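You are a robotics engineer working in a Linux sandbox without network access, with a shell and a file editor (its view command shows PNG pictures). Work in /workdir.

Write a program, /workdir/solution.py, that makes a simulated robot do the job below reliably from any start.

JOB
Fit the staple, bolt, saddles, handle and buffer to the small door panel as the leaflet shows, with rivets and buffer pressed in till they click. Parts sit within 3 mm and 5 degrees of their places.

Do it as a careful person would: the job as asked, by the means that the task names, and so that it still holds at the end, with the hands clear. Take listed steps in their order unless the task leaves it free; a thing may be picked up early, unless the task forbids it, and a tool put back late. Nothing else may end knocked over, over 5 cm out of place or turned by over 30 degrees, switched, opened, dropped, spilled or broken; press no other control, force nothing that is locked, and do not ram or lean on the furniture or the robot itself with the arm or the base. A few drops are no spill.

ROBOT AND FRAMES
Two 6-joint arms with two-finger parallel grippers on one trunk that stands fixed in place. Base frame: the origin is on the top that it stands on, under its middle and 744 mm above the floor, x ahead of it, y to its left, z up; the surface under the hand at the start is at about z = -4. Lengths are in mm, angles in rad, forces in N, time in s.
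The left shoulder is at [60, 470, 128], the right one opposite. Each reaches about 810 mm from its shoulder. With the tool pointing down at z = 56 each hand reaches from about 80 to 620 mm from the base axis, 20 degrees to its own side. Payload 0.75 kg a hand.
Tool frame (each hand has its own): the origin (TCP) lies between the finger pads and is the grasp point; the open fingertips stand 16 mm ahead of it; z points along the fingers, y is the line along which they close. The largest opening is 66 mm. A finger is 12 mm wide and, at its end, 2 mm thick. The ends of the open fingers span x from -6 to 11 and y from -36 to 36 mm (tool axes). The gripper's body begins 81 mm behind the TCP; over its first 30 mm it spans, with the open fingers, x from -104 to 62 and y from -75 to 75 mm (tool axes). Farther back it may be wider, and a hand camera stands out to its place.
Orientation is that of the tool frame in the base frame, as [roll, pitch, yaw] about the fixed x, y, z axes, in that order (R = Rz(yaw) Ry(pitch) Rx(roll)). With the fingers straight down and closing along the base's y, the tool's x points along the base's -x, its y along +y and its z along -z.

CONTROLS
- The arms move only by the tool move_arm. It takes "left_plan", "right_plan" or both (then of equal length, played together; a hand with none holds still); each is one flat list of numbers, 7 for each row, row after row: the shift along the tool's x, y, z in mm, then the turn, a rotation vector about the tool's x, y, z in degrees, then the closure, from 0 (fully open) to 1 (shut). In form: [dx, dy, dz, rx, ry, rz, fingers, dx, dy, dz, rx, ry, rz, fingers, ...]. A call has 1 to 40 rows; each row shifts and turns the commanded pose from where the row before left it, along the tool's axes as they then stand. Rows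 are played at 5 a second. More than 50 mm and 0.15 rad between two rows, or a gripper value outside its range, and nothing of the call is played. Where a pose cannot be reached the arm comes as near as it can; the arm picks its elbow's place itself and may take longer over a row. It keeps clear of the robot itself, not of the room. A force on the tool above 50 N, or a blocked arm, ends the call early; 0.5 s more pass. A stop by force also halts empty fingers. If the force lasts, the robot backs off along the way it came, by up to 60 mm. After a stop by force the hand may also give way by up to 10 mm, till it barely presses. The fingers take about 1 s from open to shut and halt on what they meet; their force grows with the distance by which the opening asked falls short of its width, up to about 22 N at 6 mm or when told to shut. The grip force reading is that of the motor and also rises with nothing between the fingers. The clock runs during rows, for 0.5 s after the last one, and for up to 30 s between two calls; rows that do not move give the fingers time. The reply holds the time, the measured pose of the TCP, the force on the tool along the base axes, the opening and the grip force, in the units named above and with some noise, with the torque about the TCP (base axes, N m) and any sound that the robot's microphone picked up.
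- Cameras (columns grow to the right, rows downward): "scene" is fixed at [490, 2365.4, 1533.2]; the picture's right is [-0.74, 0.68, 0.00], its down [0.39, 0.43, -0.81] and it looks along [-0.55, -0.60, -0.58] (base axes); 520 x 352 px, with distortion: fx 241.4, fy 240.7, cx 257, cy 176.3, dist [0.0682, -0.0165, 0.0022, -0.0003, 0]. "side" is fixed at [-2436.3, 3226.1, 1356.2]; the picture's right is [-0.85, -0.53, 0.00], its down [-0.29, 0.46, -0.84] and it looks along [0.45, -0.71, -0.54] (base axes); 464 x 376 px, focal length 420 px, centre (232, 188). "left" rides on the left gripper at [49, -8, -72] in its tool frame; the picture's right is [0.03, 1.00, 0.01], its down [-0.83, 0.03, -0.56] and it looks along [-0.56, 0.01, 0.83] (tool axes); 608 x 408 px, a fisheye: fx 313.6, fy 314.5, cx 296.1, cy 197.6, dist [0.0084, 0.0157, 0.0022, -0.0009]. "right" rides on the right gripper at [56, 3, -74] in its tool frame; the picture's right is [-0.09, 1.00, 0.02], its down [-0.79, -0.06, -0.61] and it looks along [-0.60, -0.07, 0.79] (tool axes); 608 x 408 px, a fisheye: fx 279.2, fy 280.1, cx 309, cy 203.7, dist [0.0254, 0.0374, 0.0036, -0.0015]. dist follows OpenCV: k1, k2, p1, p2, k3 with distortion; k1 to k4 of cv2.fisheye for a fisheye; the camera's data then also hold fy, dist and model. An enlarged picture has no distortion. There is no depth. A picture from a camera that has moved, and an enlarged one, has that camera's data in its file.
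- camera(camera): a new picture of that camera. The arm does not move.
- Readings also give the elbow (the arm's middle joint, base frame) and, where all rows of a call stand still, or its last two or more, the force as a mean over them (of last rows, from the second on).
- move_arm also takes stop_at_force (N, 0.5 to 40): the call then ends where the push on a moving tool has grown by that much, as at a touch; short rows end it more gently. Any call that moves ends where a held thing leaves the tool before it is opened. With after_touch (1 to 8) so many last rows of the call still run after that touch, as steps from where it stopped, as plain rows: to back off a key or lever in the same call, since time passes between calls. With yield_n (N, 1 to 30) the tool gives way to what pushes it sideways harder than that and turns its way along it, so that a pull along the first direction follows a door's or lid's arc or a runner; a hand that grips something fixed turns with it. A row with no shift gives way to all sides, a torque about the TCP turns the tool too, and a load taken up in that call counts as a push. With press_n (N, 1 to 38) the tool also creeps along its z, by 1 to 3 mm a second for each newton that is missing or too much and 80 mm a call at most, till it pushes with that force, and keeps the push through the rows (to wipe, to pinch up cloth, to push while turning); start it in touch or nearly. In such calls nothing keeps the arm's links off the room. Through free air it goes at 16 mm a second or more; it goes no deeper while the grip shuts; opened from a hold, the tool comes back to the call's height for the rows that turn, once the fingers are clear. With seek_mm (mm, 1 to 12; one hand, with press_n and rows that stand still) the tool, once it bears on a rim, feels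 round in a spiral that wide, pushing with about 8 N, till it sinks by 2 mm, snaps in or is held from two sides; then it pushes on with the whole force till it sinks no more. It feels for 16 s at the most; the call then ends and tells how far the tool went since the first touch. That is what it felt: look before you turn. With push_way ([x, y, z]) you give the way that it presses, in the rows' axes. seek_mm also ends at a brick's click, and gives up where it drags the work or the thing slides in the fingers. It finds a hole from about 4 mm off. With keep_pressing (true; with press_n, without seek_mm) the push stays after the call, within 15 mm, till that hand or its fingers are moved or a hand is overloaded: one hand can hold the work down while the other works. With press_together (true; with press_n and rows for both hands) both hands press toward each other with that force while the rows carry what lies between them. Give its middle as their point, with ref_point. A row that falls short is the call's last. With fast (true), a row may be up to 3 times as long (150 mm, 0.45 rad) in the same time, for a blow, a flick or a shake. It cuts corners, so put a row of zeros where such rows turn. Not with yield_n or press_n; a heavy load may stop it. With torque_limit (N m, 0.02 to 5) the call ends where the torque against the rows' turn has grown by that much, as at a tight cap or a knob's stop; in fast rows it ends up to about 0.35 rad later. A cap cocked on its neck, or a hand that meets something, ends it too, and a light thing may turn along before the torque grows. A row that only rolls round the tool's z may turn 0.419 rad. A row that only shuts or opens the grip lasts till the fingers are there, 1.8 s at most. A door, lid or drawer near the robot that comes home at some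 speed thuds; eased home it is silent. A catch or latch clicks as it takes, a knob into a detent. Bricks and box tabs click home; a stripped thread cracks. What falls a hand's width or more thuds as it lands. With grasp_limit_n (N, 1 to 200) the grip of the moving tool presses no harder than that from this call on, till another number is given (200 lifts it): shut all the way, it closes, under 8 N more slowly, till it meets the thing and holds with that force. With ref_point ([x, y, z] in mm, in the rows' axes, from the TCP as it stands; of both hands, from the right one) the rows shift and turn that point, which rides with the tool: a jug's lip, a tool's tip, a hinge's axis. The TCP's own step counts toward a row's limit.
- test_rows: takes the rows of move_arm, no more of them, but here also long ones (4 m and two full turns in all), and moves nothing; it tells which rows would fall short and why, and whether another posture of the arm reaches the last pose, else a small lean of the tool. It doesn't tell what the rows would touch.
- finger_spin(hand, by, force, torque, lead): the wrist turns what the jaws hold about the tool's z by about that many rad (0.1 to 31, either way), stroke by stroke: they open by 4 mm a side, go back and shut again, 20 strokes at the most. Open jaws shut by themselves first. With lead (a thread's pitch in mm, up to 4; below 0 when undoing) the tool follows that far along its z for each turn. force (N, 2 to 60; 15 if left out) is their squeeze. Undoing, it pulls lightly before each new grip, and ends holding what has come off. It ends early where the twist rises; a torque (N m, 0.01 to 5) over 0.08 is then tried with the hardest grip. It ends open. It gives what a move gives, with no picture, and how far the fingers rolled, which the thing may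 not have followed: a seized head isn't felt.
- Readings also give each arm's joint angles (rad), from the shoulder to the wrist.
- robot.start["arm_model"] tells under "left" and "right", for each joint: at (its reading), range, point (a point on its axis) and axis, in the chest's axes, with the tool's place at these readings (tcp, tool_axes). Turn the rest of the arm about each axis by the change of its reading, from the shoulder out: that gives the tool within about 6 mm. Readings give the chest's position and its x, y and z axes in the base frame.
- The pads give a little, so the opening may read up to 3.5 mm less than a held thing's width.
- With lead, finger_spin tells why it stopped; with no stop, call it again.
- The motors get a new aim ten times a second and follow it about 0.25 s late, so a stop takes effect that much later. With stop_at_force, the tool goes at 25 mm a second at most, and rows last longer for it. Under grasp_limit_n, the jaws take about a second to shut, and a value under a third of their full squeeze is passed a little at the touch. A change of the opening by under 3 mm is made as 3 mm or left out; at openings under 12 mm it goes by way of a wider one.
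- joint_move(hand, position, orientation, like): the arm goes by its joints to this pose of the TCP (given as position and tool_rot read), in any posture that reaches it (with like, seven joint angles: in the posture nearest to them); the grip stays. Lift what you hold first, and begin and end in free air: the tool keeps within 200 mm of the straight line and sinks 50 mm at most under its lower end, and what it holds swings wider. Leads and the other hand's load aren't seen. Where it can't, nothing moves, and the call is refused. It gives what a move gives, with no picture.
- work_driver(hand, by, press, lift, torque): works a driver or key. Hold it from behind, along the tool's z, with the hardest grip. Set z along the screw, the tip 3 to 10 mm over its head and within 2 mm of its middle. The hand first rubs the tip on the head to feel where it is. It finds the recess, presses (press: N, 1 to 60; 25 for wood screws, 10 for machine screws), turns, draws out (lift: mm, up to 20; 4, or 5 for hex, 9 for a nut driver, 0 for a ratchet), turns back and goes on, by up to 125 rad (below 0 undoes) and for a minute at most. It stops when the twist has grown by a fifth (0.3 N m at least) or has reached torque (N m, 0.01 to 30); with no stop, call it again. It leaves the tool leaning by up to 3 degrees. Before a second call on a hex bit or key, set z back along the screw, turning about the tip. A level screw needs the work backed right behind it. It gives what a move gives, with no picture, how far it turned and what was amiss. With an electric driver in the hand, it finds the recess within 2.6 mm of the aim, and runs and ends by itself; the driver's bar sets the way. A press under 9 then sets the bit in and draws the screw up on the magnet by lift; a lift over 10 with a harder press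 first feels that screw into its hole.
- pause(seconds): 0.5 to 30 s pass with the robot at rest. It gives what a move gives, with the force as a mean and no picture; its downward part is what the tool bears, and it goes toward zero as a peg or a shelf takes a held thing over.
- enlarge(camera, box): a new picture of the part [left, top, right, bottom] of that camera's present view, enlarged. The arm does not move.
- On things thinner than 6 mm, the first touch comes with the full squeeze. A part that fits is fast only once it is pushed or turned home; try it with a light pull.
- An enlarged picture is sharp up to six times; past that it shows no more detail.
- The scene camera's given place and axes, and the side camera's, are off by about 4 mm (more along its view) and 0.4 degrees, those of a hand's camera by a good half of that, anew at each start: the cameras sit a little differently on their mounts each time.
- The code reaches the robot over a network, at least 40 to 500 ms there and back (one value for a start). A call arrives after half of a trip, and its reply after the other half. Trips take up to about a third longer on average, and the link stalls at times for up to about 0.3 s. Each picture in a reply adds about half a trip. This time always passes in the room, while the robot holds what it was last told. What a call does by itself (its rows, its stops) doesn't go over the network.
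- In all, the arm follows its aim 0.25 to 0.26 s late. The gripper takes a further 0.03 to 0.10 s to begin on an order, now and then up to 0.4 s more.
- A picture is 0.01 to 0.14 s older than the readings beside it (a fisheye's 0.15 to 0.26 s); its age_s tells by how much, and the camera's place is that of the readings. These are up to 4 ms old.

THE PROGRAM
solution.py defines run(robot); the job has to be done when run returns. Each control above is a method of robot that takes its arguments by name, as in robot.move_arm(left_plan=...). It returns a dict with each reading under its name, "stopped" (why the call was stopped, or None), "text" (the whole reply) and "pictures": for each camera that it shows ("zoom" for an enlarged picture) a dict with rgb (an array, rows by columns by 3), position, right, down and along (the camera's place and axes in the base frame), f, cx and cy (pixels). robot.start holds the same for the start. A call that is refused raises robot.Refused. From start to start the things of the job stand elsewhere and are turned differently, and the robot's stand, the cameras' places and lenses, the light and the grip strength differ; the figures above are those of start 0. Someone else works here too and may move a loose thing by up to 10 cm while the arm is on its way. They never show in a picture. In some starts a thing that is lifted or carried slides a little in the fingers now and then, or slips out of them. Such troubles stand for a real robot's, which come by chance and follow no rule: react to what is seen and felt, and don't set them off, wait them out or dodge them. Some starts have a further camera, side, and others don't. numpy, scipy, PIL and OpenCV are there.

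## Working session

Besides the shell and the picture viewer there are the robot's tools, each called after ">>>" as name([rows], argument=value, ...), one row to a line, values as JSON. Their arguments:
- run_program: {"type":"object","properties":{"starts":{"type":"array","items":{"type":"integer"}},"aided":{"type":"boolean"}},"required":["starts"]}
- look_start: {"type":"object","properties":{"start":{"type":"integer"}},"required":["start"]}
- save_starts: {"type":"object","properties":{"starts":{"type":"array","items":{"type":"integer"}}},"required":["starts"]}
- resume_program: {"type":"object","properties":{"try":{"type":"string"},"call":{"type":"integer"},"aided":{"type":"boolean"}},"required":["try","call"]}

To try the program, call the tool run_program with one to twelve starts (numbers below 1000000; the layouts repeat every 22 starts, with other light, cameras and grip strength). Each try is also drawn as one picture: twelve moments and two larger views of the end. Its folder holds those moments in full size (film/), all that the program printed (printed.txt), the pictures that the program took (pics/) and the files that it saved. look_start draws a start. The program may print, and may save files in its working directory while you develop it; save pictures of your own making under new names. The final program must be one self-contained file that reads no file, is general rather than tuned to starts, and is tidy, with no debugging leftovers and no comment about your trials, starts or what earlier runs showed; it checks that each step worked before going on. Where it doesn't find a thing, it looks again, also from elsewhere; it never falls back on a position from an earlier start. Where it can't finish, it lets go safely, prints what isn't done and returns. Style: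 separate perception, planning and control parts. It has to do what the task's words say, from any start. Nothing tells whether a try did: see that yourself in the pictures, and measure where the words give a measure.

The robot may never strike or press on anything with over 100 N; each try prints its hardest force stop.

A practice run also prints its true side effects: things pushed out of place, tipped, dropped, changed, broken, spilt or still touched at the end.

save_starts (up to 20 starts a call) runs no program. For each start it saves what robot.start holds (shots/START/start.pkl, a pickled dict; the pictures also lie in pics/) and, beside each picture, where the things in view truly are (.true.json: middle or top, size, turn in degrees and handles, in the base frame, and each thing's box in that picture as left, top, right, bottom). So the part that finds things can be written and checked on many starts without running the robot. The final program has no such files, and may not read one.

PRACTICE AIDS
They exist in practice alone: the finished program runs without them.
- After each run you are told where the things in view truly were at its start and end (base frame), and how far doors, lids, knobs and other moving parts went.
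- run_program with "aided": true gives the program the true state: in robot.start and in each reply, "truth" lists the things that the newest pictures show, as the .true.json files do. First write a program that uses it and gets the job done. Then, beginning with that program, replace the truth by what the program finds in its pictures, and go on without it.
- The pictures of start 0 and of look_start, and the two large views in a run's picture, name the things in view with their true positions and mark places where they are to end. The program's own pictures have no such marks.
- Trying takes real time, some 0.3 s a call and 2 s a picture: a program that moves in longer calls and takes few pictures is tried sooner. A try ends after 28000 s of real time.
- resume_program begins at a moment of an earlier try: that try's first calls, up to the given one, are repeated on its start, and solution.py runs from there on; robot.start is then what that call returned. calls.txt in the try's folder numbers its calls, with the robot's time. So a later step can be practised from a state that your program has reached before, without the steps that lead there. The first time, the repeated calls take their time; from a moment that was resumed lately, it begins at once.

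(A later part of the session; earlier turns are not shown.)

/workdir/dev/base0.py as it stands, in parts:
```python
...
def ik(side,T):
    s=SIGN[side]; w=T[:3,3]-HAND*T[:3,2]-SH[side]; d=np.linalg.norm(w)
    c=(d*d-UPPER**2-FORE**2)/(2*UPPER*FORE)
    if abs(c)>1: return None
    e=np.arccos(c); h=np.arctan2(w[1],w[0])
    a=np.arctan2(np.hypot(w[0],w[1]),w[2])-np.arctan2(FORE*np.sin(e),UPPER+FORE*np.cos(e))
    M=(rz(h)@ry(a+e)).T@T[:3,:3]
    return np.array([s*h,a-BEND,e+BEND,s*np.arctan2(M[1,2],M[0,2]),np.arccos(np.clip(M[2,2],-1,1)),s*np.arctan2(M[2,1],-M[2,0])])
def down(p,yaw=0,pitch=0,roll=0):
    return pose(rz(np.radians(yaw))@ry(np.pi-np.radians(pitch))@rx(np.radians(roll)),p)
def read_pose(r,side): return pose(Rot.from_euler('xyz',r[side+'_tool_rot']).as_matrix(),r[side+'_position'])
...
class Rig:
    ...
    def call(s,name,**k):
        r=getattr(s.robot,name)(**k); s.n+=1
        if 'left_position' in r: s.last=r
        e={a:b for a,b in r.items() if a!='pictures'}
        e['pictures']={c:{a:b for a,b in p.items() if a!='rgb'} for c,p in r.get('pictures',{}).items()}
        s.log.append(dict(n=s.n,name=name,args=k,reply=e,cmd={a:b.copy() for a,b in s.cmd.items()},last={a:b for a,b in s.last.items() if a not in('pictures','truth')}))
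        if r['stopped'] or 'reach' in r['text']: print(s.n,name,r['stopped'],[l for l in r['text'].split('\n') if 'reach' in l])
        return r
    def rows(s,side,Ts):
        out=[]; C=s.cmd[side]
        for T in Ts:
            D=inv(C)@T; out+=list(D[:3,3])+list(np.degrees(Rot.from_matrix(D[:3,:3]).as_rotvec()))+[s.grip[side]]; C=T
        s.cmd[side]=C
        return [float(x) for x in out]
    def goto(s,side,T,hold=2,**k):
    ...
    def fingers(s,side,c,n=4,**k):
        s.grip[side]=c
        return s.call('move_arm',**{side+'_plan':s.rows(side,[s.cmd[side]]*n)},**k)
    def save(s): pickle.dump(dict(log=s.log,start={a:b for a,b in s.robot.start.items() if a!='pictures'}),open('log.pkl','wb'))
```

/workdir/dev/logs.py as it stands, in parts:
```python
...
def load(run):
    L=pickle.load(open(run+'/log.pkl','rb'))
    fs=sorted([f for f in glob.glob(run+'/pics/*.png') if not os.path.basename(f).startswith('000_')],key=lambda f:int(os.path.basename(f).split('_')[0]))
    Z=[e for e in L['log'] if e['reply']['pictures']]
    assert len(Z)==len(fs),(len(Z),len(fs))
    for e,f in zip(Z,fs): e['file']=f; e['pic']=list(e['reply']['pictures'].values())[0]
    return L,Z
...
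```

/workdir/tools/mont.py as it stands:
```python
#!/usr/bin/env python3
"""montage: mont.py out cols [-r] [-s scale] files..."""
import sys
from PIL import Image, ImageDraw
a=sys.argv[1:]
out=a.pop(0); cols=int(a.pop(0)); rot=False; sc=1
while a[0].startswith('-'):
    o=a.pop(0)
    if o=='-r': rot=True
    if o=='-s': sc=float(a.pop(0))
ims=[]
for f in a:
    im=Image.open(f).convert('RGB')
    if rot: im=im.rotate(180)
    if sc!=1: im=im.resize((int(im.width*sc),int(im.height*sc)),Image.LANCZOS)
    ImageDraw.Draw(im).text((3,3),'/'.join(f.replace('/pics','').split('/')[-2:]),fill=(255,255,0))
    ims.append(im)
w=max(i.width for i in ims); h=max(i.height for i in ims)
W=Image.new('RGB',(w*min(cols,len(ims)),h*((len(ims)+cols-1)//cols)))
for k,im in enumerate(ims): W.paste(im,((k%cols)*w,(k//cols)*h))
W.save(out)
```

View /tmp/a.png

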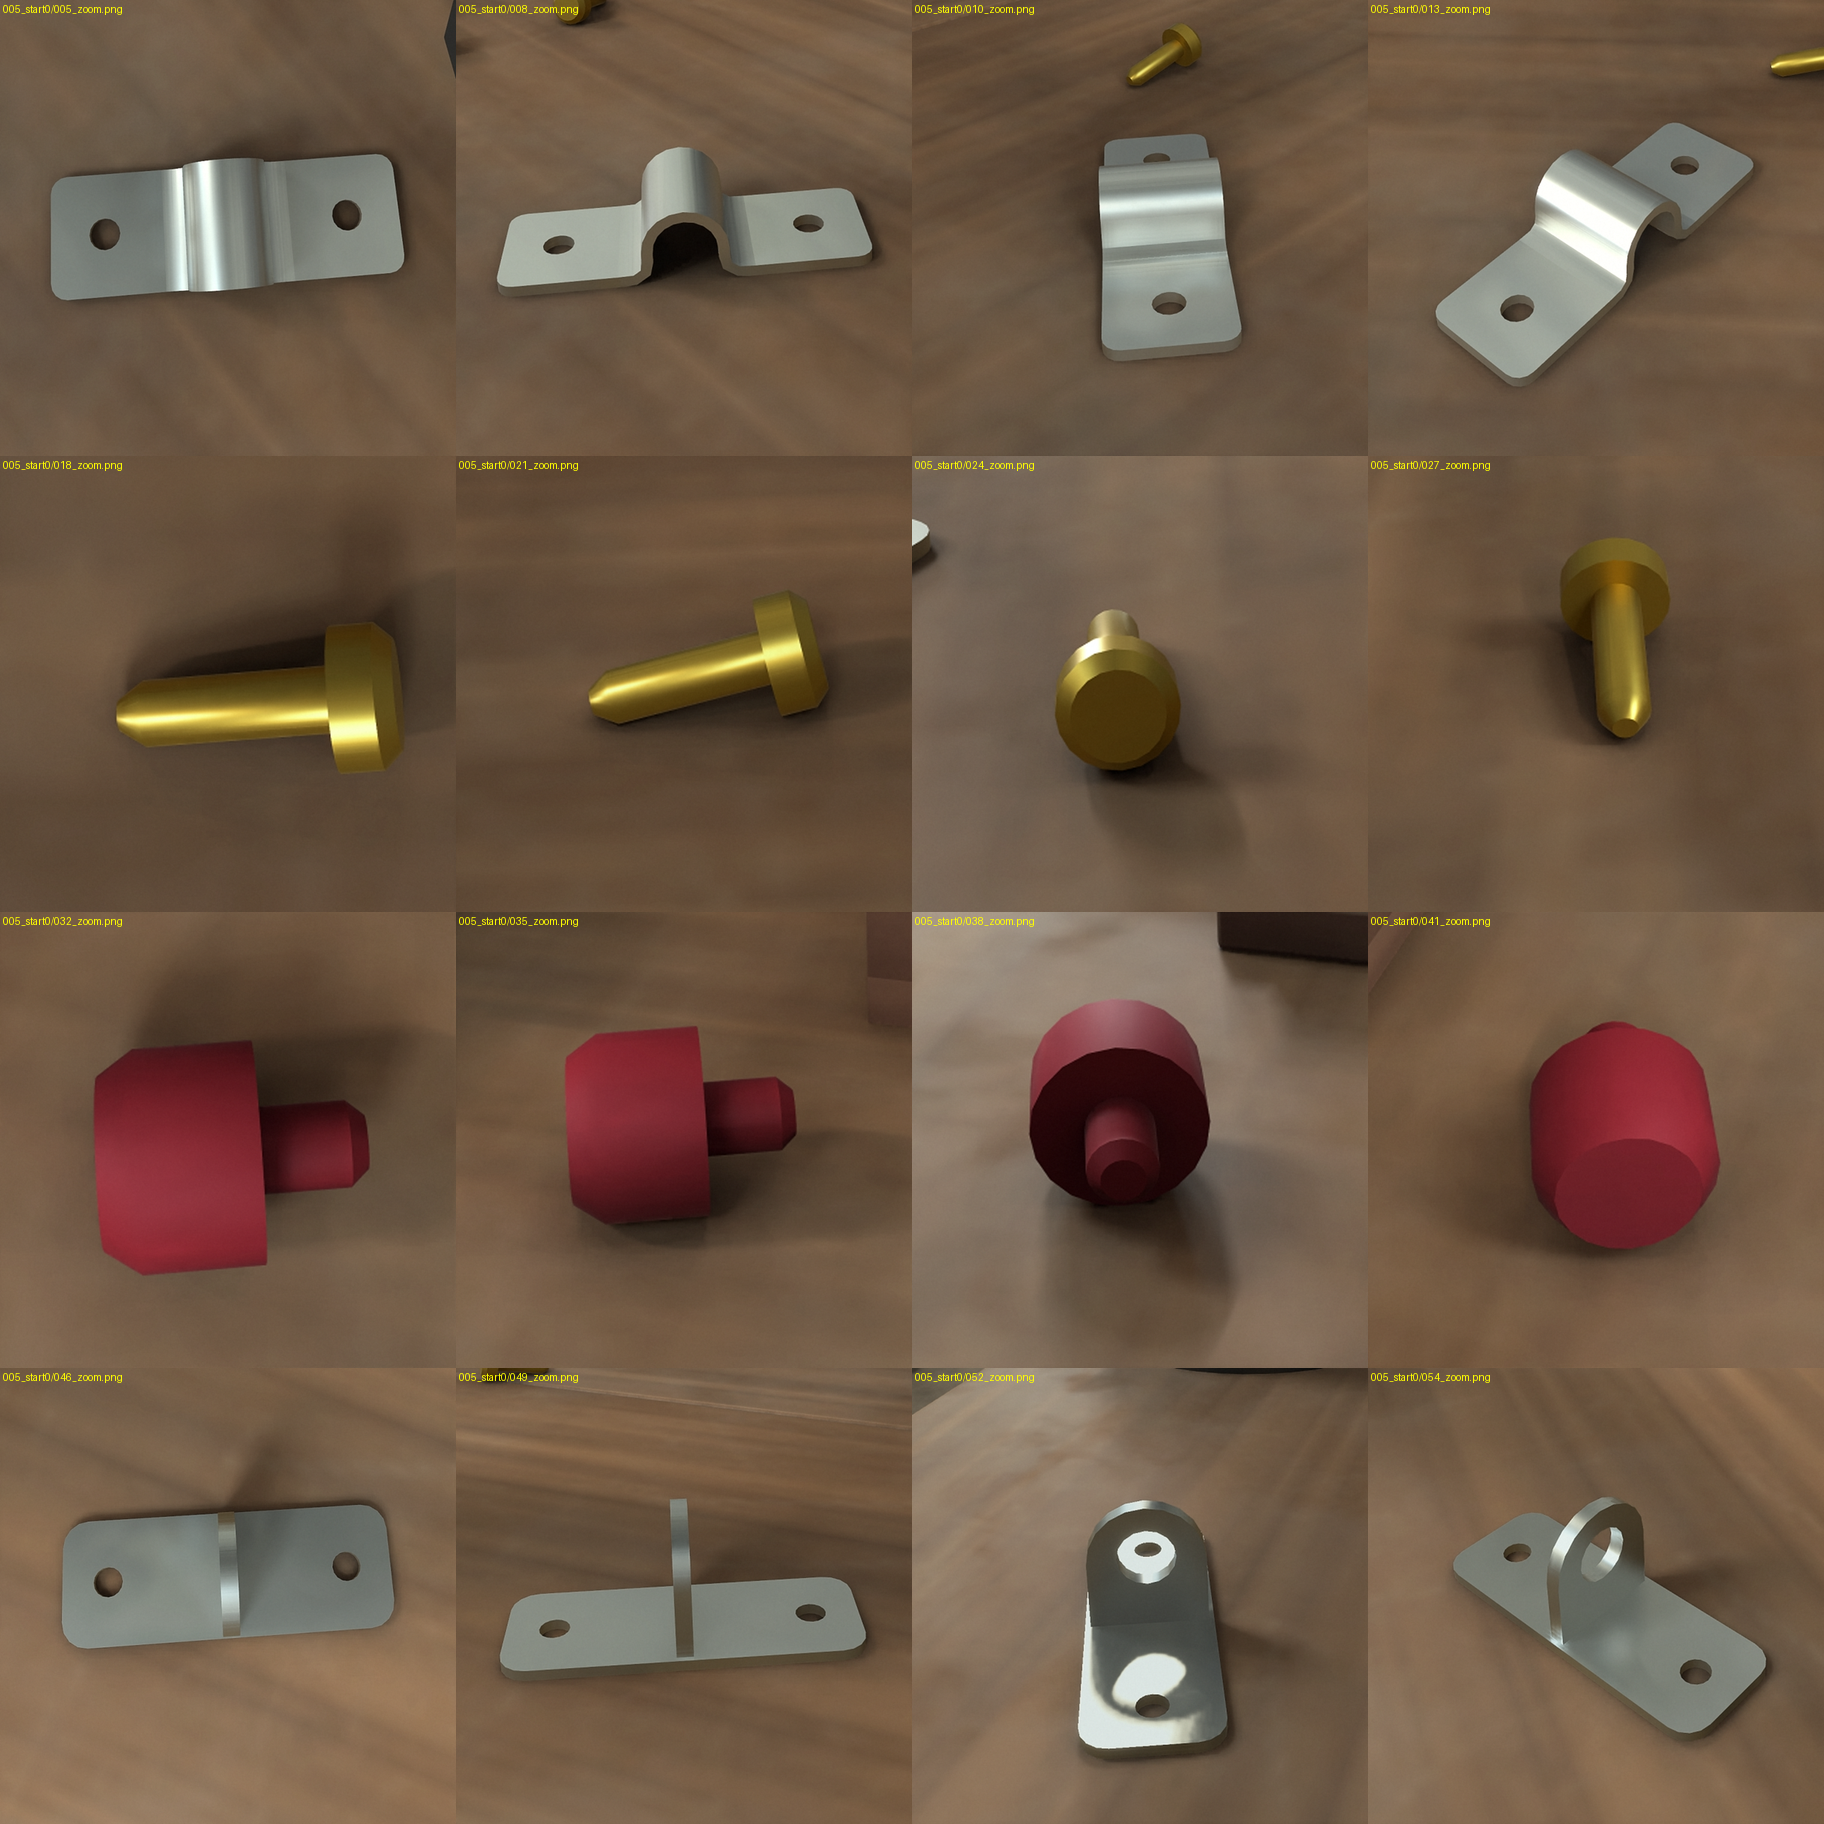

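View /tmp/b.png

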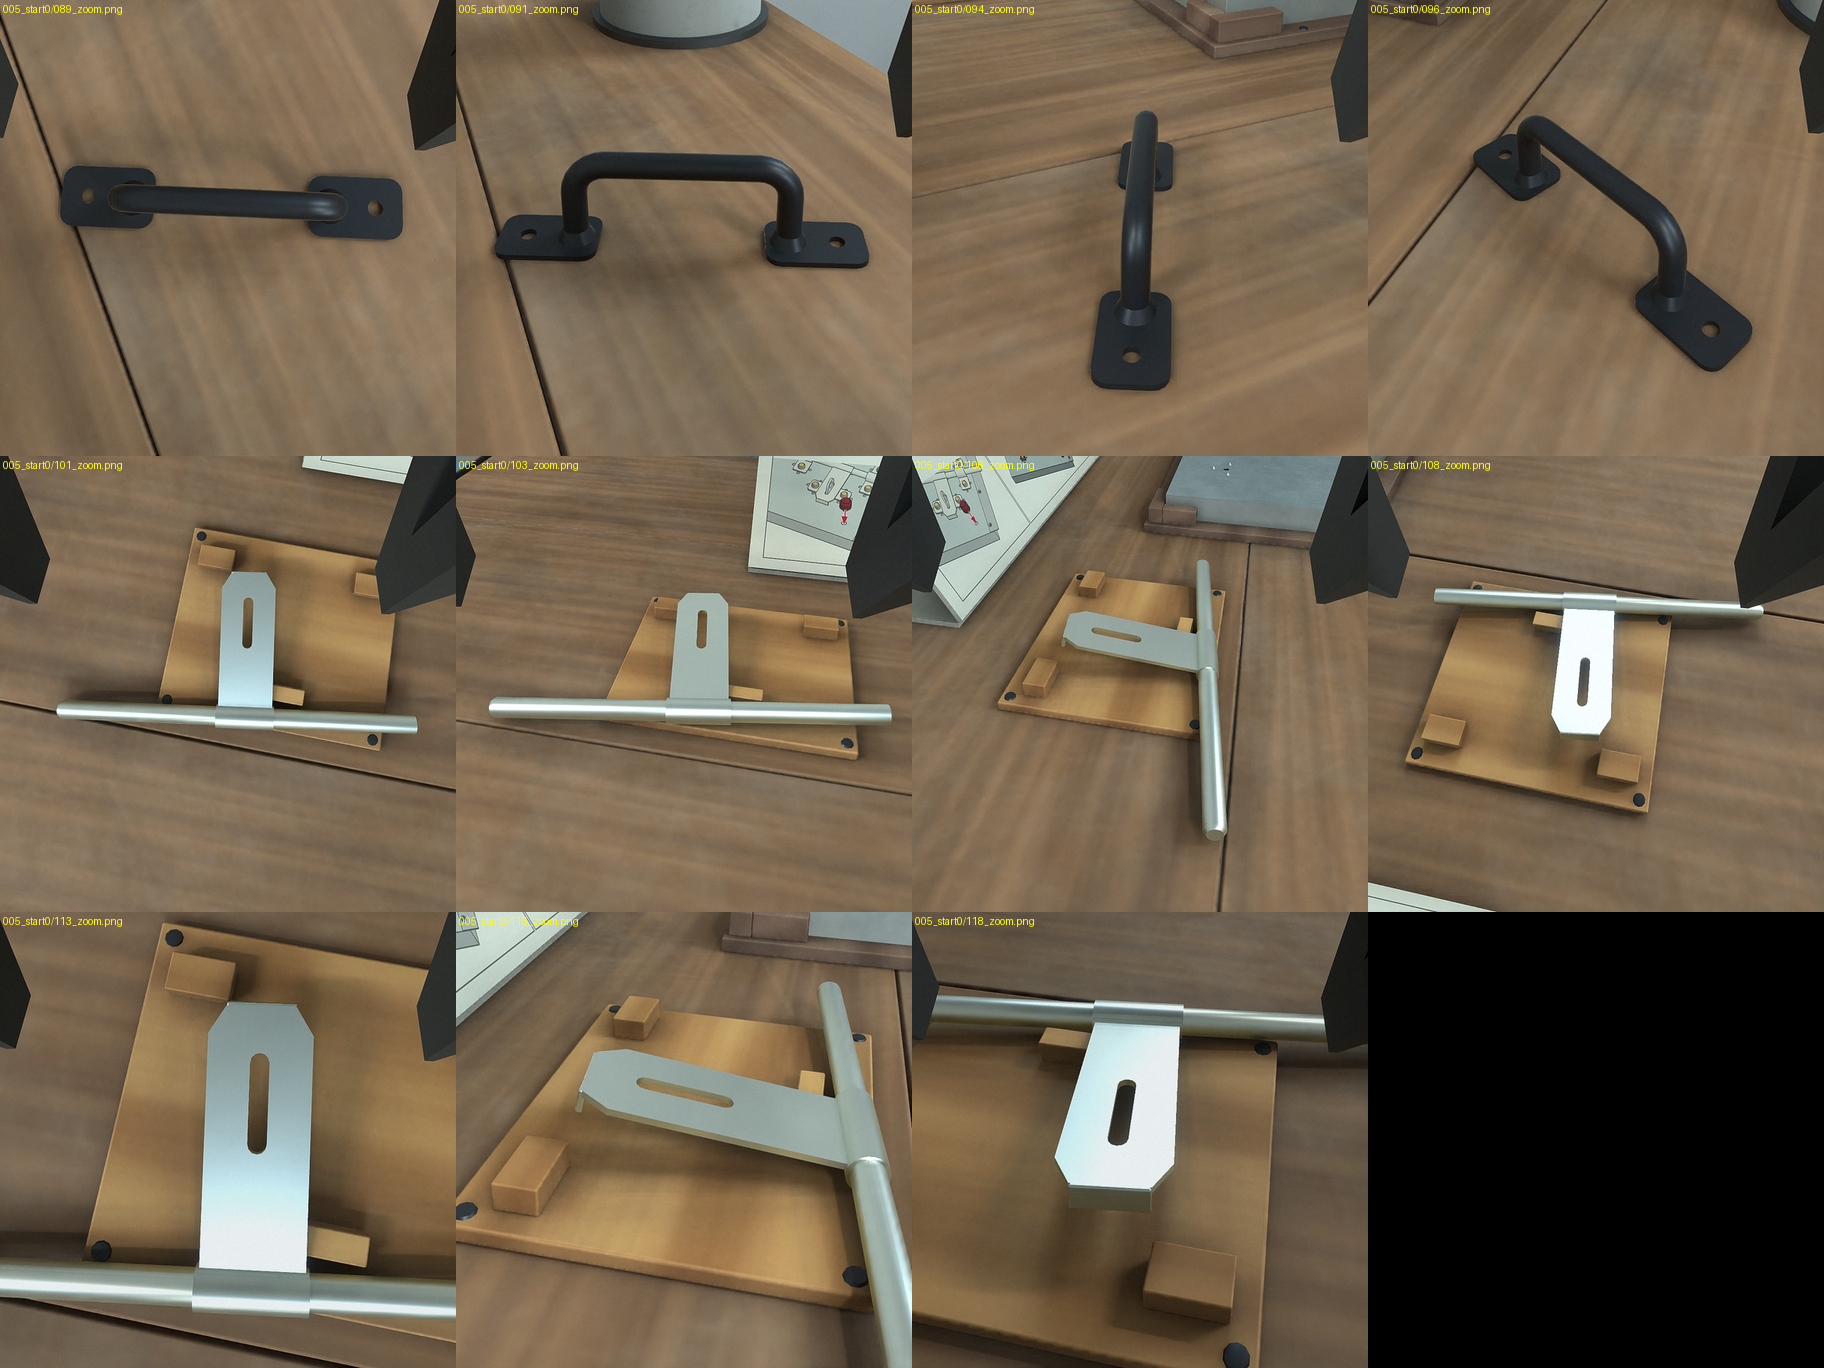

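View /tmp/c.png

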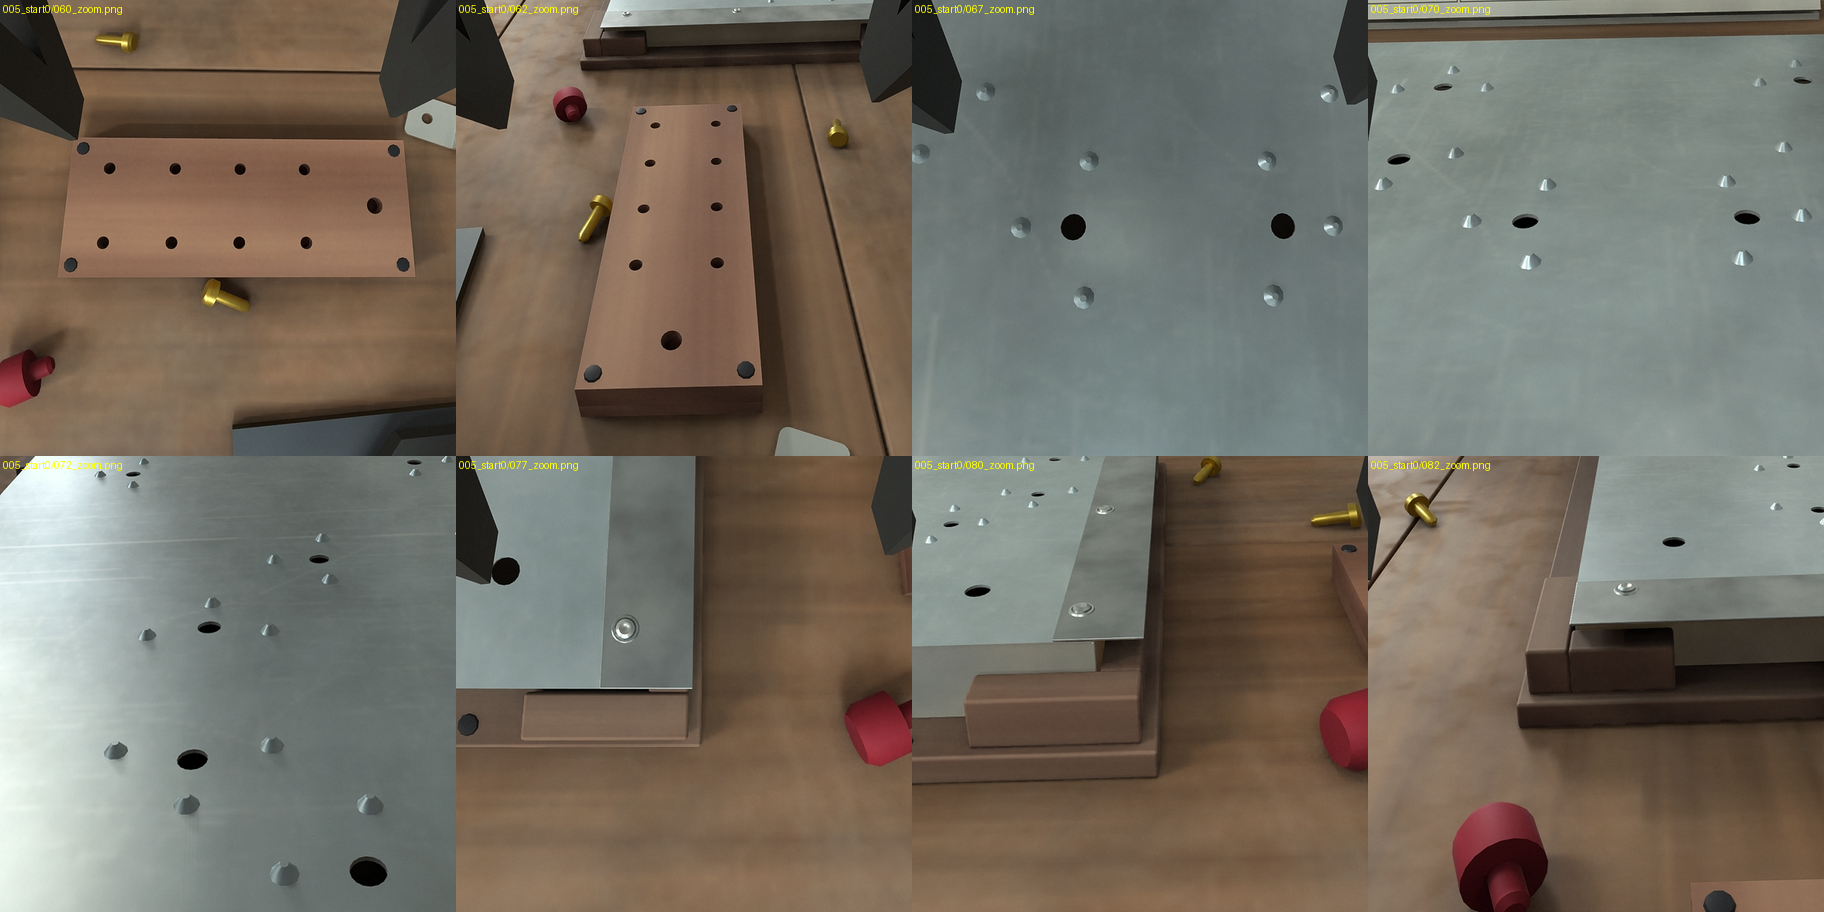

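View /tmp/d.png

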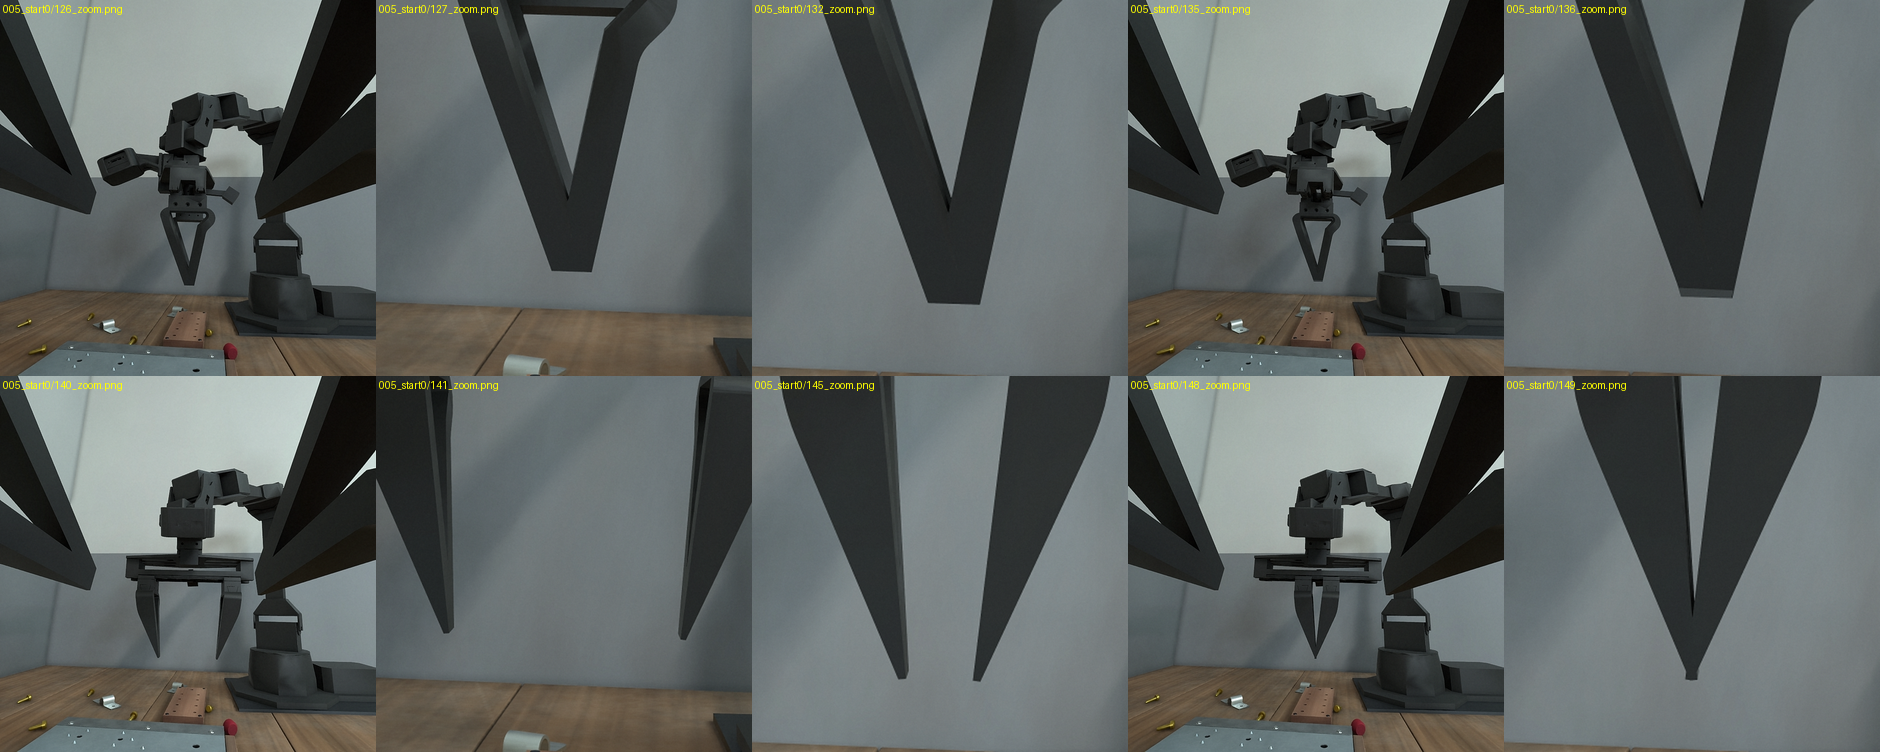

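```bash
cd /workdir && cat > solution.py <<'E'
import sys; sys.path.insert(0,'/workdir/dev')
from c0 import *
def run(robot):
    g=Rig(robot); S='right'
    def raw(Ts,tag,**k):
        g.call('move_arm',right_plan=g.rows(S,Ts),**k); g.log[-1]['tag']=tag
    try:
        g.goto('left',down([330,380,300],-150,60)); g.call('camera',camera='left')
        g.goto('left',down([330,380,300],-150,20)); g.call('camera',camera='left')
        g.goto('right',down([330,-380,300],-70,10)); g.call('camera',camera='right')
        g.goto('right',down([330,-380,300],150,10)); g.call('camera',camera='right')
        g.goto('right',down([330,-380,300],0,-30)); g.call('camera',camera='right')
        g.fingers('right',1);  g.call('camera',camera='right')
        g.call('enlarge',camera='right',box=[0,0,608,408])
        g.fingers('right',.85); g.call('enlarge',camera='right',box=[200,20,420,240])
        A=down([310,-140,90],50,45); g.goto(S,A)
        def sh(d): T=g.cmd[S].copy(); T[:3,3]+=d; return T
        for step in (0.001,0.02,0.2,1.0):
            for i in range(10): raw([sh([0,0,step*(-1)**i])],'one%g'%step)
        for i in range(10): raw([sh([0,0,0.2*(-1)**i*(k+1)/8]) for k in range(8)],'eight')
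        for i in range(16): raw([sh([0,0,-1])],'down1')
        g.goto(S,A)
        for i in range(10): raw([sh([0,0,-.5*k-.5]) for k in range(6)],'down3')
        g.goto(S,A)
        for i in range(6): raw([sh([0,0,0])],'stillforce',stop_at_force=30)
        for i in range(6): g.grip[S]=.8-.1*(i%2); raw([sh([0,0,0])],'grip')
    finally: g.save()
E
cat > dev/fr2.py <<'E'
import sys; from base0 import *; from logs import *
np.set_printoptions(precision=1,suppress=True,linewidth=170)
L,Z=load(sys.argv[1]); S='right'; prev=None
for e in L['log']:
    if e['name']!='move_arm': continue
    T=read_pose(e['reply'],S)
    if 'tag' in e: print(e['tag'],'%.1f'%(e['reply']['t']-prev['reply']['t']),T[:3,3]-e['cmd'][S][:3,3],1000*(ik(S,T)-ik(S,e['cmd'][S])))
    prev=e
E
```

```text
(no output)
```

>>> run_program(starts=[0])

```text
start 0: the program ran to its end; ended at 131 s after 104 calls; force stops 0; side effects: none; picture: runs/006_start0/film.png
truly, at the start (base frame, mm): wide-footed staple middle [24.0, -176.0, 8.0], turned -69.0 degrees; heavy hasp bolt middle [416.0, 237.0, 14.0], turned 94.0 degrees; bolt saddle middle [279.0, -486.0, 2.0], turned -23.0 degrees; bolt saddle middle [398.0, -383.0, 2.0], turned -130.0 degrees; pull handle middle [100.0, 195.0, 13.0], turned 59.0 degrees; brass rivet middle [428.0, -196.0, 0.0], turned 35.0 degrees; brass rivet middle [454.0, -277.0, 0.0], turned -32.0 degrees; brass rivet middle [215.0, -363.0, 0.0], turned -117.0 degrees; brass rivet middle [405.0, -266.0, 0.0], turned 146.0 degrees; brass rivet middle [336.0, -314.0, 0.0], turned 22.0 degrees; brass rivet middle [446.0, -428.0, 0.0], turned 90.0 degrees; brass rivet middle [139.0, -81.0, 0.0], turned -55.0 degrees; rubber buffer middle [195.0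, -282.0, 4.0], turned 107.0 degrees; small door panel middle [315.0, -86.0, 15.0], turned -94.0 degrees; door leaflet middle [617.0, -23.0, 139.0], turned -94.0 degrees
truly, at the end (base frame, mm): wide-footed staple middle [24.0, -176.0, 8.0], turned -69.0 degrees; heavy hasp bolt middle [416.0, 237.0, 14.0], turned 94.0 degrees; bolt saddle middle [279.0, -486.0, 2.0], turned -23.0 degrees; bolt saddle middle [398.0, -383.0, 2.0], turned -130.0 degrees; pull handle middle [100.0, 195.0, 13.0], turned 59.0 degrees; brass rivet middle [428.0, -196.0, 0.0], turned 35.0 degrees; brass rivet middle [454.0, -277.0, 0.0], turned -32.0 degrees; brass rivet middle [215.0, -363.0, 0.0], turned -117.0 degrees; brass rivet middle [405.0, -266.0, 0.0], turned 146.0 degrees; brass rivet middle [545.0, -381.0, 0.0], turned 59.0 degrees; brass rivet middle [336.0, -314.0, 0.0], turned 22.0 degrees; brass rivet middle [446.0, -428.0, 0.0], turned 90.0 degrees; brass rivet middle [139.0, -81.0, 0.0], turned -55.0 degrees; rubber buffer middle [195.0, -282.0, 4.0], turned 107.0 degrees; small door panel middle [315.0, -86.0, 15.0], turned -94.0 degrees; door leaflet middle [617.0, -23.0, 139.0], turned -94.0 degrees
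unreachable [330. 380. 300.]
unreachable [ 330. -380.  300.]
92 move_arm None ["right hand out of reach, approached as far as the arm can: row 1 (row 1: the arm can't take that pose from this posture; short by 16.0 mm and 0.0 rad)"]
```

```bash
cd /workdir && python3 dev/fr2.py runs/006_start0 | sed 's/  */ /g'; tools/mont.py /tmp/a.png 3 -r -s 0.9 $(ls runs/006_start0/pics/*.png | grep -v 000_)
```

```text
one0.001 0.9 [ 3.3 -0.3 2.2] [ -6. -0.7 -6. -0.6 2.7 -11.7]
one0.001 0.9 [ 3.3 -0.3 2.2] [ -6. -0.7 -6. -0.5 2.7 -11.8]
one0.001 0.8 [ 3.3 -0.3 2.2] [ -6. -0.7 -6. -0.6 2.7 -11.7]
one0.001 0.9 [ 3.3 -0.3 2.1] [-6. -0.4 -5.9 -3.5 2.4 -8.8]
one0.001 1.0 [ 3.3 -0.3 2.1] [-6. -0.4 -5.9 -3.5 2.4 -8.7]
one0.001 0.8 [ 3.3 -0.3 2.1] [-6. -0.4 -5.9 -3.5 2.4 -8.8]
one0.001 0.9 [ 3.3 -0.3 2.1] [-6. -0.4 -5.9 -3.5 2.4 -8.7]
one0.001 0.9 [ 3.3 -0.3 2.1] [-6. -0.4 -5.9 -3.5 2.4 -8.8]
one0.001 1.0 [ 3.3 -0.3 2.1] [-6. -0.4 -5.9 -3.5 2.4 -8.7]
one0.001 0.9 [ 3.3 -0.3 2.1] [-6. -0.4 -5.9 -3.5 2.4 -8.8]
one0.02 0.9 [ 3.3 -0.3 2.1] [-6. -0.4 -5.8 -4.1 2.4 -8.1]
one0.02 0.9 [ 3.3 -0.3 2.1] [-6. -0.4 -5.9 -3.5 2.4 -8.8]
one0.02 0.8 [ 3.3 -0.3 2.1] [-6. -0.4 -5.8 -4.1 2.4 -8.1]
one0.02 0.9 [ 3.3 -0.3 2.1] [-6. -0.4 -5.9 -3.5 2.4 -8.8]
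one0.02 0.9 [ 3.3 -0.3 2.1] [-6. -0.4 -5.8 -4.1 2.4 -8.1]
one0.02 0.8 [ 3.3 -0.3 2.1] [-6. -0.4 -5.9 -3.5 2.4 -8.8]
one0.02 0.9 [ 3.3 -0.3 2.1] [-6. -0.4 -5.8 -4.1 2.4 -8.1]
one0.02 0.9 [ 3.3 -0.3 2.1] [-6. -0.4 -5.9 -3.5 2.4 -8.8]
one0.02 0.9 [ 3.3 -0.3 2.1] [-6. -0.4 -5.8 -4.1 2.4 -8.1]
one0.02 0.9 [ 3.3 -0.3 2.1] [-6. -0.4 -5.9 -3.5 2.4 -8.8]
one0.2 0.8 [ 3.3 -0.3 1.9] [-6. 0.1 -5.6 -9.6 1.9 -2.6]
one0.2 0.9 [ 3.3 -0.3 2.1] [-6. -0.4 -5.9 -3.5 2.4 -8.8]
one0.2 1.0 [ 2.8 -0.3 1.5] [ -4.6 0.3 -4.7 -18.7 2.5 7.5]
one0.2 0.9 [ 2.8 -0.4 2.3] [ -5.2 -2. -5.5 13.7 4.1 -24. ]
one0.2 0.9 [ 2.8 -0.4 2.1] [ -5.2 -1.5 -5.2 7.6 3.5 -17.9]
one0.2 0.9 [ 2.8 -0.4 2.3] [ -5.2 -2. -5.5 13.7 4.1 -24. ]
one0.2 0.8 [ 2.6 -0.4 1.9] [ -3.7 -1.2 -6. 6.3 6.9 -16.3]
one0.2 1.0 [ 2.6 -0.4 2.1] [ -4.5 -1.7 -6.2 25. 6.5 -35.5]
one0.2 0.9 [ 2.5 -0.4 1.9] [ -4.2 -1.4 -5.7 16.9 6. -27.2]
one0.2 0.8 [ 2.5 -0.4 2.1] [ -4.2 -1.9 -6. 23. 6.6 -33.3]
one1 0.9 [ 2.3 -0.6 0.8] [ -4. 0.7 -4.6 5.8 5.2 -13.7]
one1 0.9 [ 2.5 -0.6 1.9] [ -5.1 -1.9 -5.1 28.3 5. -39.9]
one1 0.8 [ 2.5 -0.6 0.9] [ -5.1 0.7 -3.8 -1.4 2. -10.1]
one1 0.9 [ 2.5 -0.6 1.9] [ -5.1 -1.9 -5.1 28.3 5. -39.9]
one1 0.9 [ 2.3 -0.6 0.8] [-3.5 0.8 -4.7 -1.8 5.8 -7.3]
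one1 0.9 [ 2.4 -0.6 1.9] [ -5.6 -2. -6.2 63.3 6.6 -75.2]
one1 0.9 [ 2.3 -0.6 0.8] [ -5. 0.6 -3.9 11.8 2.6 -21.7]
one1 0.8 [ 2.4 -0.6 1.9] [ -4.9 -1.9 -6.3 50.3 7.6 -61.7]
one1 0.9 [ 2.3 -0.6 0.8] [ -4.5 0.7 -4.6 14.7 4.5 -23.6]
one1 0.9 [ 2.5 -0.6 1.9] [ -5.8 -1.9 -5.1 41.5 4. -53.5]
eight 2.2 [ 2.5 -0.6 1.7] [ -5.8 -1.4 -4.8 35.4 3.4 -47.4]
eight 2.3 [ 2.5 -0.6 1.9] [ -5.8 -1.9 -5.1 41.5 4. -53.5]
eight 2.3 [ 2.5 -0.6 1.7] [ -5.8 -1.4 -4.8 35.4 3.4 -47.4]
eight 2.2 [ 2.5 -0.6 1.9] [ -5.8 -1.9 -5.1 41.5 4. -53.5]
eight 2.3 [ 2.5 -0.6 1.7] [ -5.8 -1.4 -4.8 35.4 3.4 -47.4]
eight 2.3 [ 2.5 -0.6 1.9] [ -5.8 -1.9 -5.1 41.5 4. -53.5]
eight 2.3 [ 2.5 -0.6 1.7] [ -5.8 -1.4 -4.8 35.4 3.4 -47.4]
eight 2.3 [ 2.5 -0.6 1.9] [ -5.8 -1.9 -5.1 41.5 4. -53.5]
eight 2.4 [ 2.4 -0.6 1.7] [ -5.5 -1.6 -4.6 33.3 3.5 -45.1]
eight 2.3 [ 2.4 -0.6 1.9] [ -5.5 -2.1 -4.8 39.4 4.1 -51.3]
down1 0.9 [ 2.7 -0.7 3. ] [ -5.2 -4.6 -6.7 55.1 8.8 -66.9]
down1 1.0 [ 3.1 -0.2 3.9] [ -3.7 -5.1 -7.6 14.1 9. -20.1]
down1 0.9 [3.1 0.2 2.9] [ -3.3 -1.6 -8.7 17.8 8.4 -26.9]
down1 0.9 [3.1 0.2 3.9] [ -2.9 -4.2 -10. 50.1 11.7 -60.5]
down1 0.8 [ 3.1 -0.1 3.5] [ -3. -3.9 -8.6 36.3 11.1 -43.9]
down1 1.0 [ 3.1 -0.1 4.4] [ -3.6 -6.3 -9.7 87.9 12.2 -98.8]
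down1 0.8 [ 3. -0.7 4.2] [ -4.7 -7.4 -7.5 94.9 10.4 -103.7]
down1 0.9 [ 2.5 -0.1 4.3] [ -3.7 -7.3 -8.1 124.6 9. -134. ]
down1 0.9 [ 2.5 -0.3 4.2] [ -3.2 -7.5 -7.4 117.1 9.7 -126.9]
down1 0.9 [ 2.7 -0.1 4.5] [ -3.3 -7.6 -8.7 146.8 9.9 -156.8]
down1 0.9 [2.8 0.1 4.6] [ -3.8 -7.3 -9.6 176.2 8.6 -184.4]
down1 0.9 [2.9 0.3 4.5] [ -2.7 -6.4 -10.3 172.6 9.9 -178.5]
down1 0.8 [3. 0.6 5. ] [ -3.3 -7. -11.8 228.3 8.3 -236.2]
down1 0.9 [3.2 1. 4.4] [ -3.5 -4.3 -12.6 213.6 6.1 -225.1]
down1 0.9 [3.2 1. 5.4] [ -3.5 -7. -13.7 286. 6.5 -297.6]
down1 0.9 [3.6 1. 5.3] [ -4.3 -6.2 -14.5 295. 5.4 -303.6]
down3 1.8 [ 0.3 -2.3 -5.6] [ -2.5 10.9 -0.3 55.3 8.3 -67.9]
down3 1.9 [ 1.9 -1.3 -1. ] [ -5.9 3.2 -4.8 117.1 5.7 -131.1]
down3 1.9 [ 3.1 -0.1 2. ] [ -6.6 -0.2 -9.1 138.9 4.3 -151.5]
down3 1.9 [3.6 0.7 2.5] [ -6.4 0.9 -11.6 151.7 2.5 -166.4]
down3 1.9 [3.8 1.2 3.2] [ -5.4 0.3 -14.3 217.2 2.9 -230.6]
down3 1.9 [3.7 0.9 3.7] [ -4.4 -2. -13.8 258.3 3. -268.2]
down3 1.8 [3.8 1.3 2.8] [ -5.6 1.3 -12.6 130.2 -2.2 -144.3]
down3 1.9 [3.5 1.5 3.1] [ -5.4 0.1 -14.1 177.2 -6.6 -187.8]
down3 1.8 [3. 1.4 1.7] [ -5.6 2.9 -11.1 43.7 -6.8 -54.3]
down3 1.9 [3.6 2.1 1.6] [ -5.9 5.5 -13. -3.9 -5.3 -9.1]
stillforce 0.9 [ 3.2 -2.6 -27.2] [ -12.4 73.8 22.3 -1229.6 -30.4 1217.2]
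stillforce 0.8 [ 3.2 -2.6 -27.2] [ -12.4 73.8 22.3 -1229.6 -30.4 1217.2]
stillforce 0.9 [ 3.2 -2.6 -27.2] [ -12.4 73.8 22.3 -1229.6 -30.4 1217.2]
stillforce 0.9 [ 3.2 -2.6 -27.2] [ -12.4 73.8 22.3 -1229.6 -30.4 1217.2]
stillforce 0.9 [ 3.2 -2.6 -27.2] [ -12.4 73.8 22.3 -1229.6 -30.4 1217.2]
stillforce 0.9 [ 3.2 -2.6 -27.2] [ -12.4 73.8 22.3 -1229.6 -30.4 1217.2]
grip 0.8 [ 2.3 -1.7 -26.6] [ -7.8 72.7 21.7 -1190.9 -27.7 1181.8]
grip 0.9 [ 2.3 -1.5 -26.5] [ -7.7 72.8 21. -1185.7 -28.3 1173. ]
grip 1.1 [ 2.1 -1.3 -26.5] [ -7.9 72.8 20.9 -1196.2 -29.9 1184.8]
grip 1.0 [ 2.1 -1.5 -26.6] [ -8.2 72.7 21. -1176.8 -30.2 1162.4]
grip 0.9 [ 1.9 -1.3 -26.6] [ -8.3 72.8 21.5 -1218.2 -31.3 1205.1]
grip 1.1 [ 1.9 -1.2 -26.5] [ -8.6 72.7 21.2 -1218.5 -32.3 1202.3]
```

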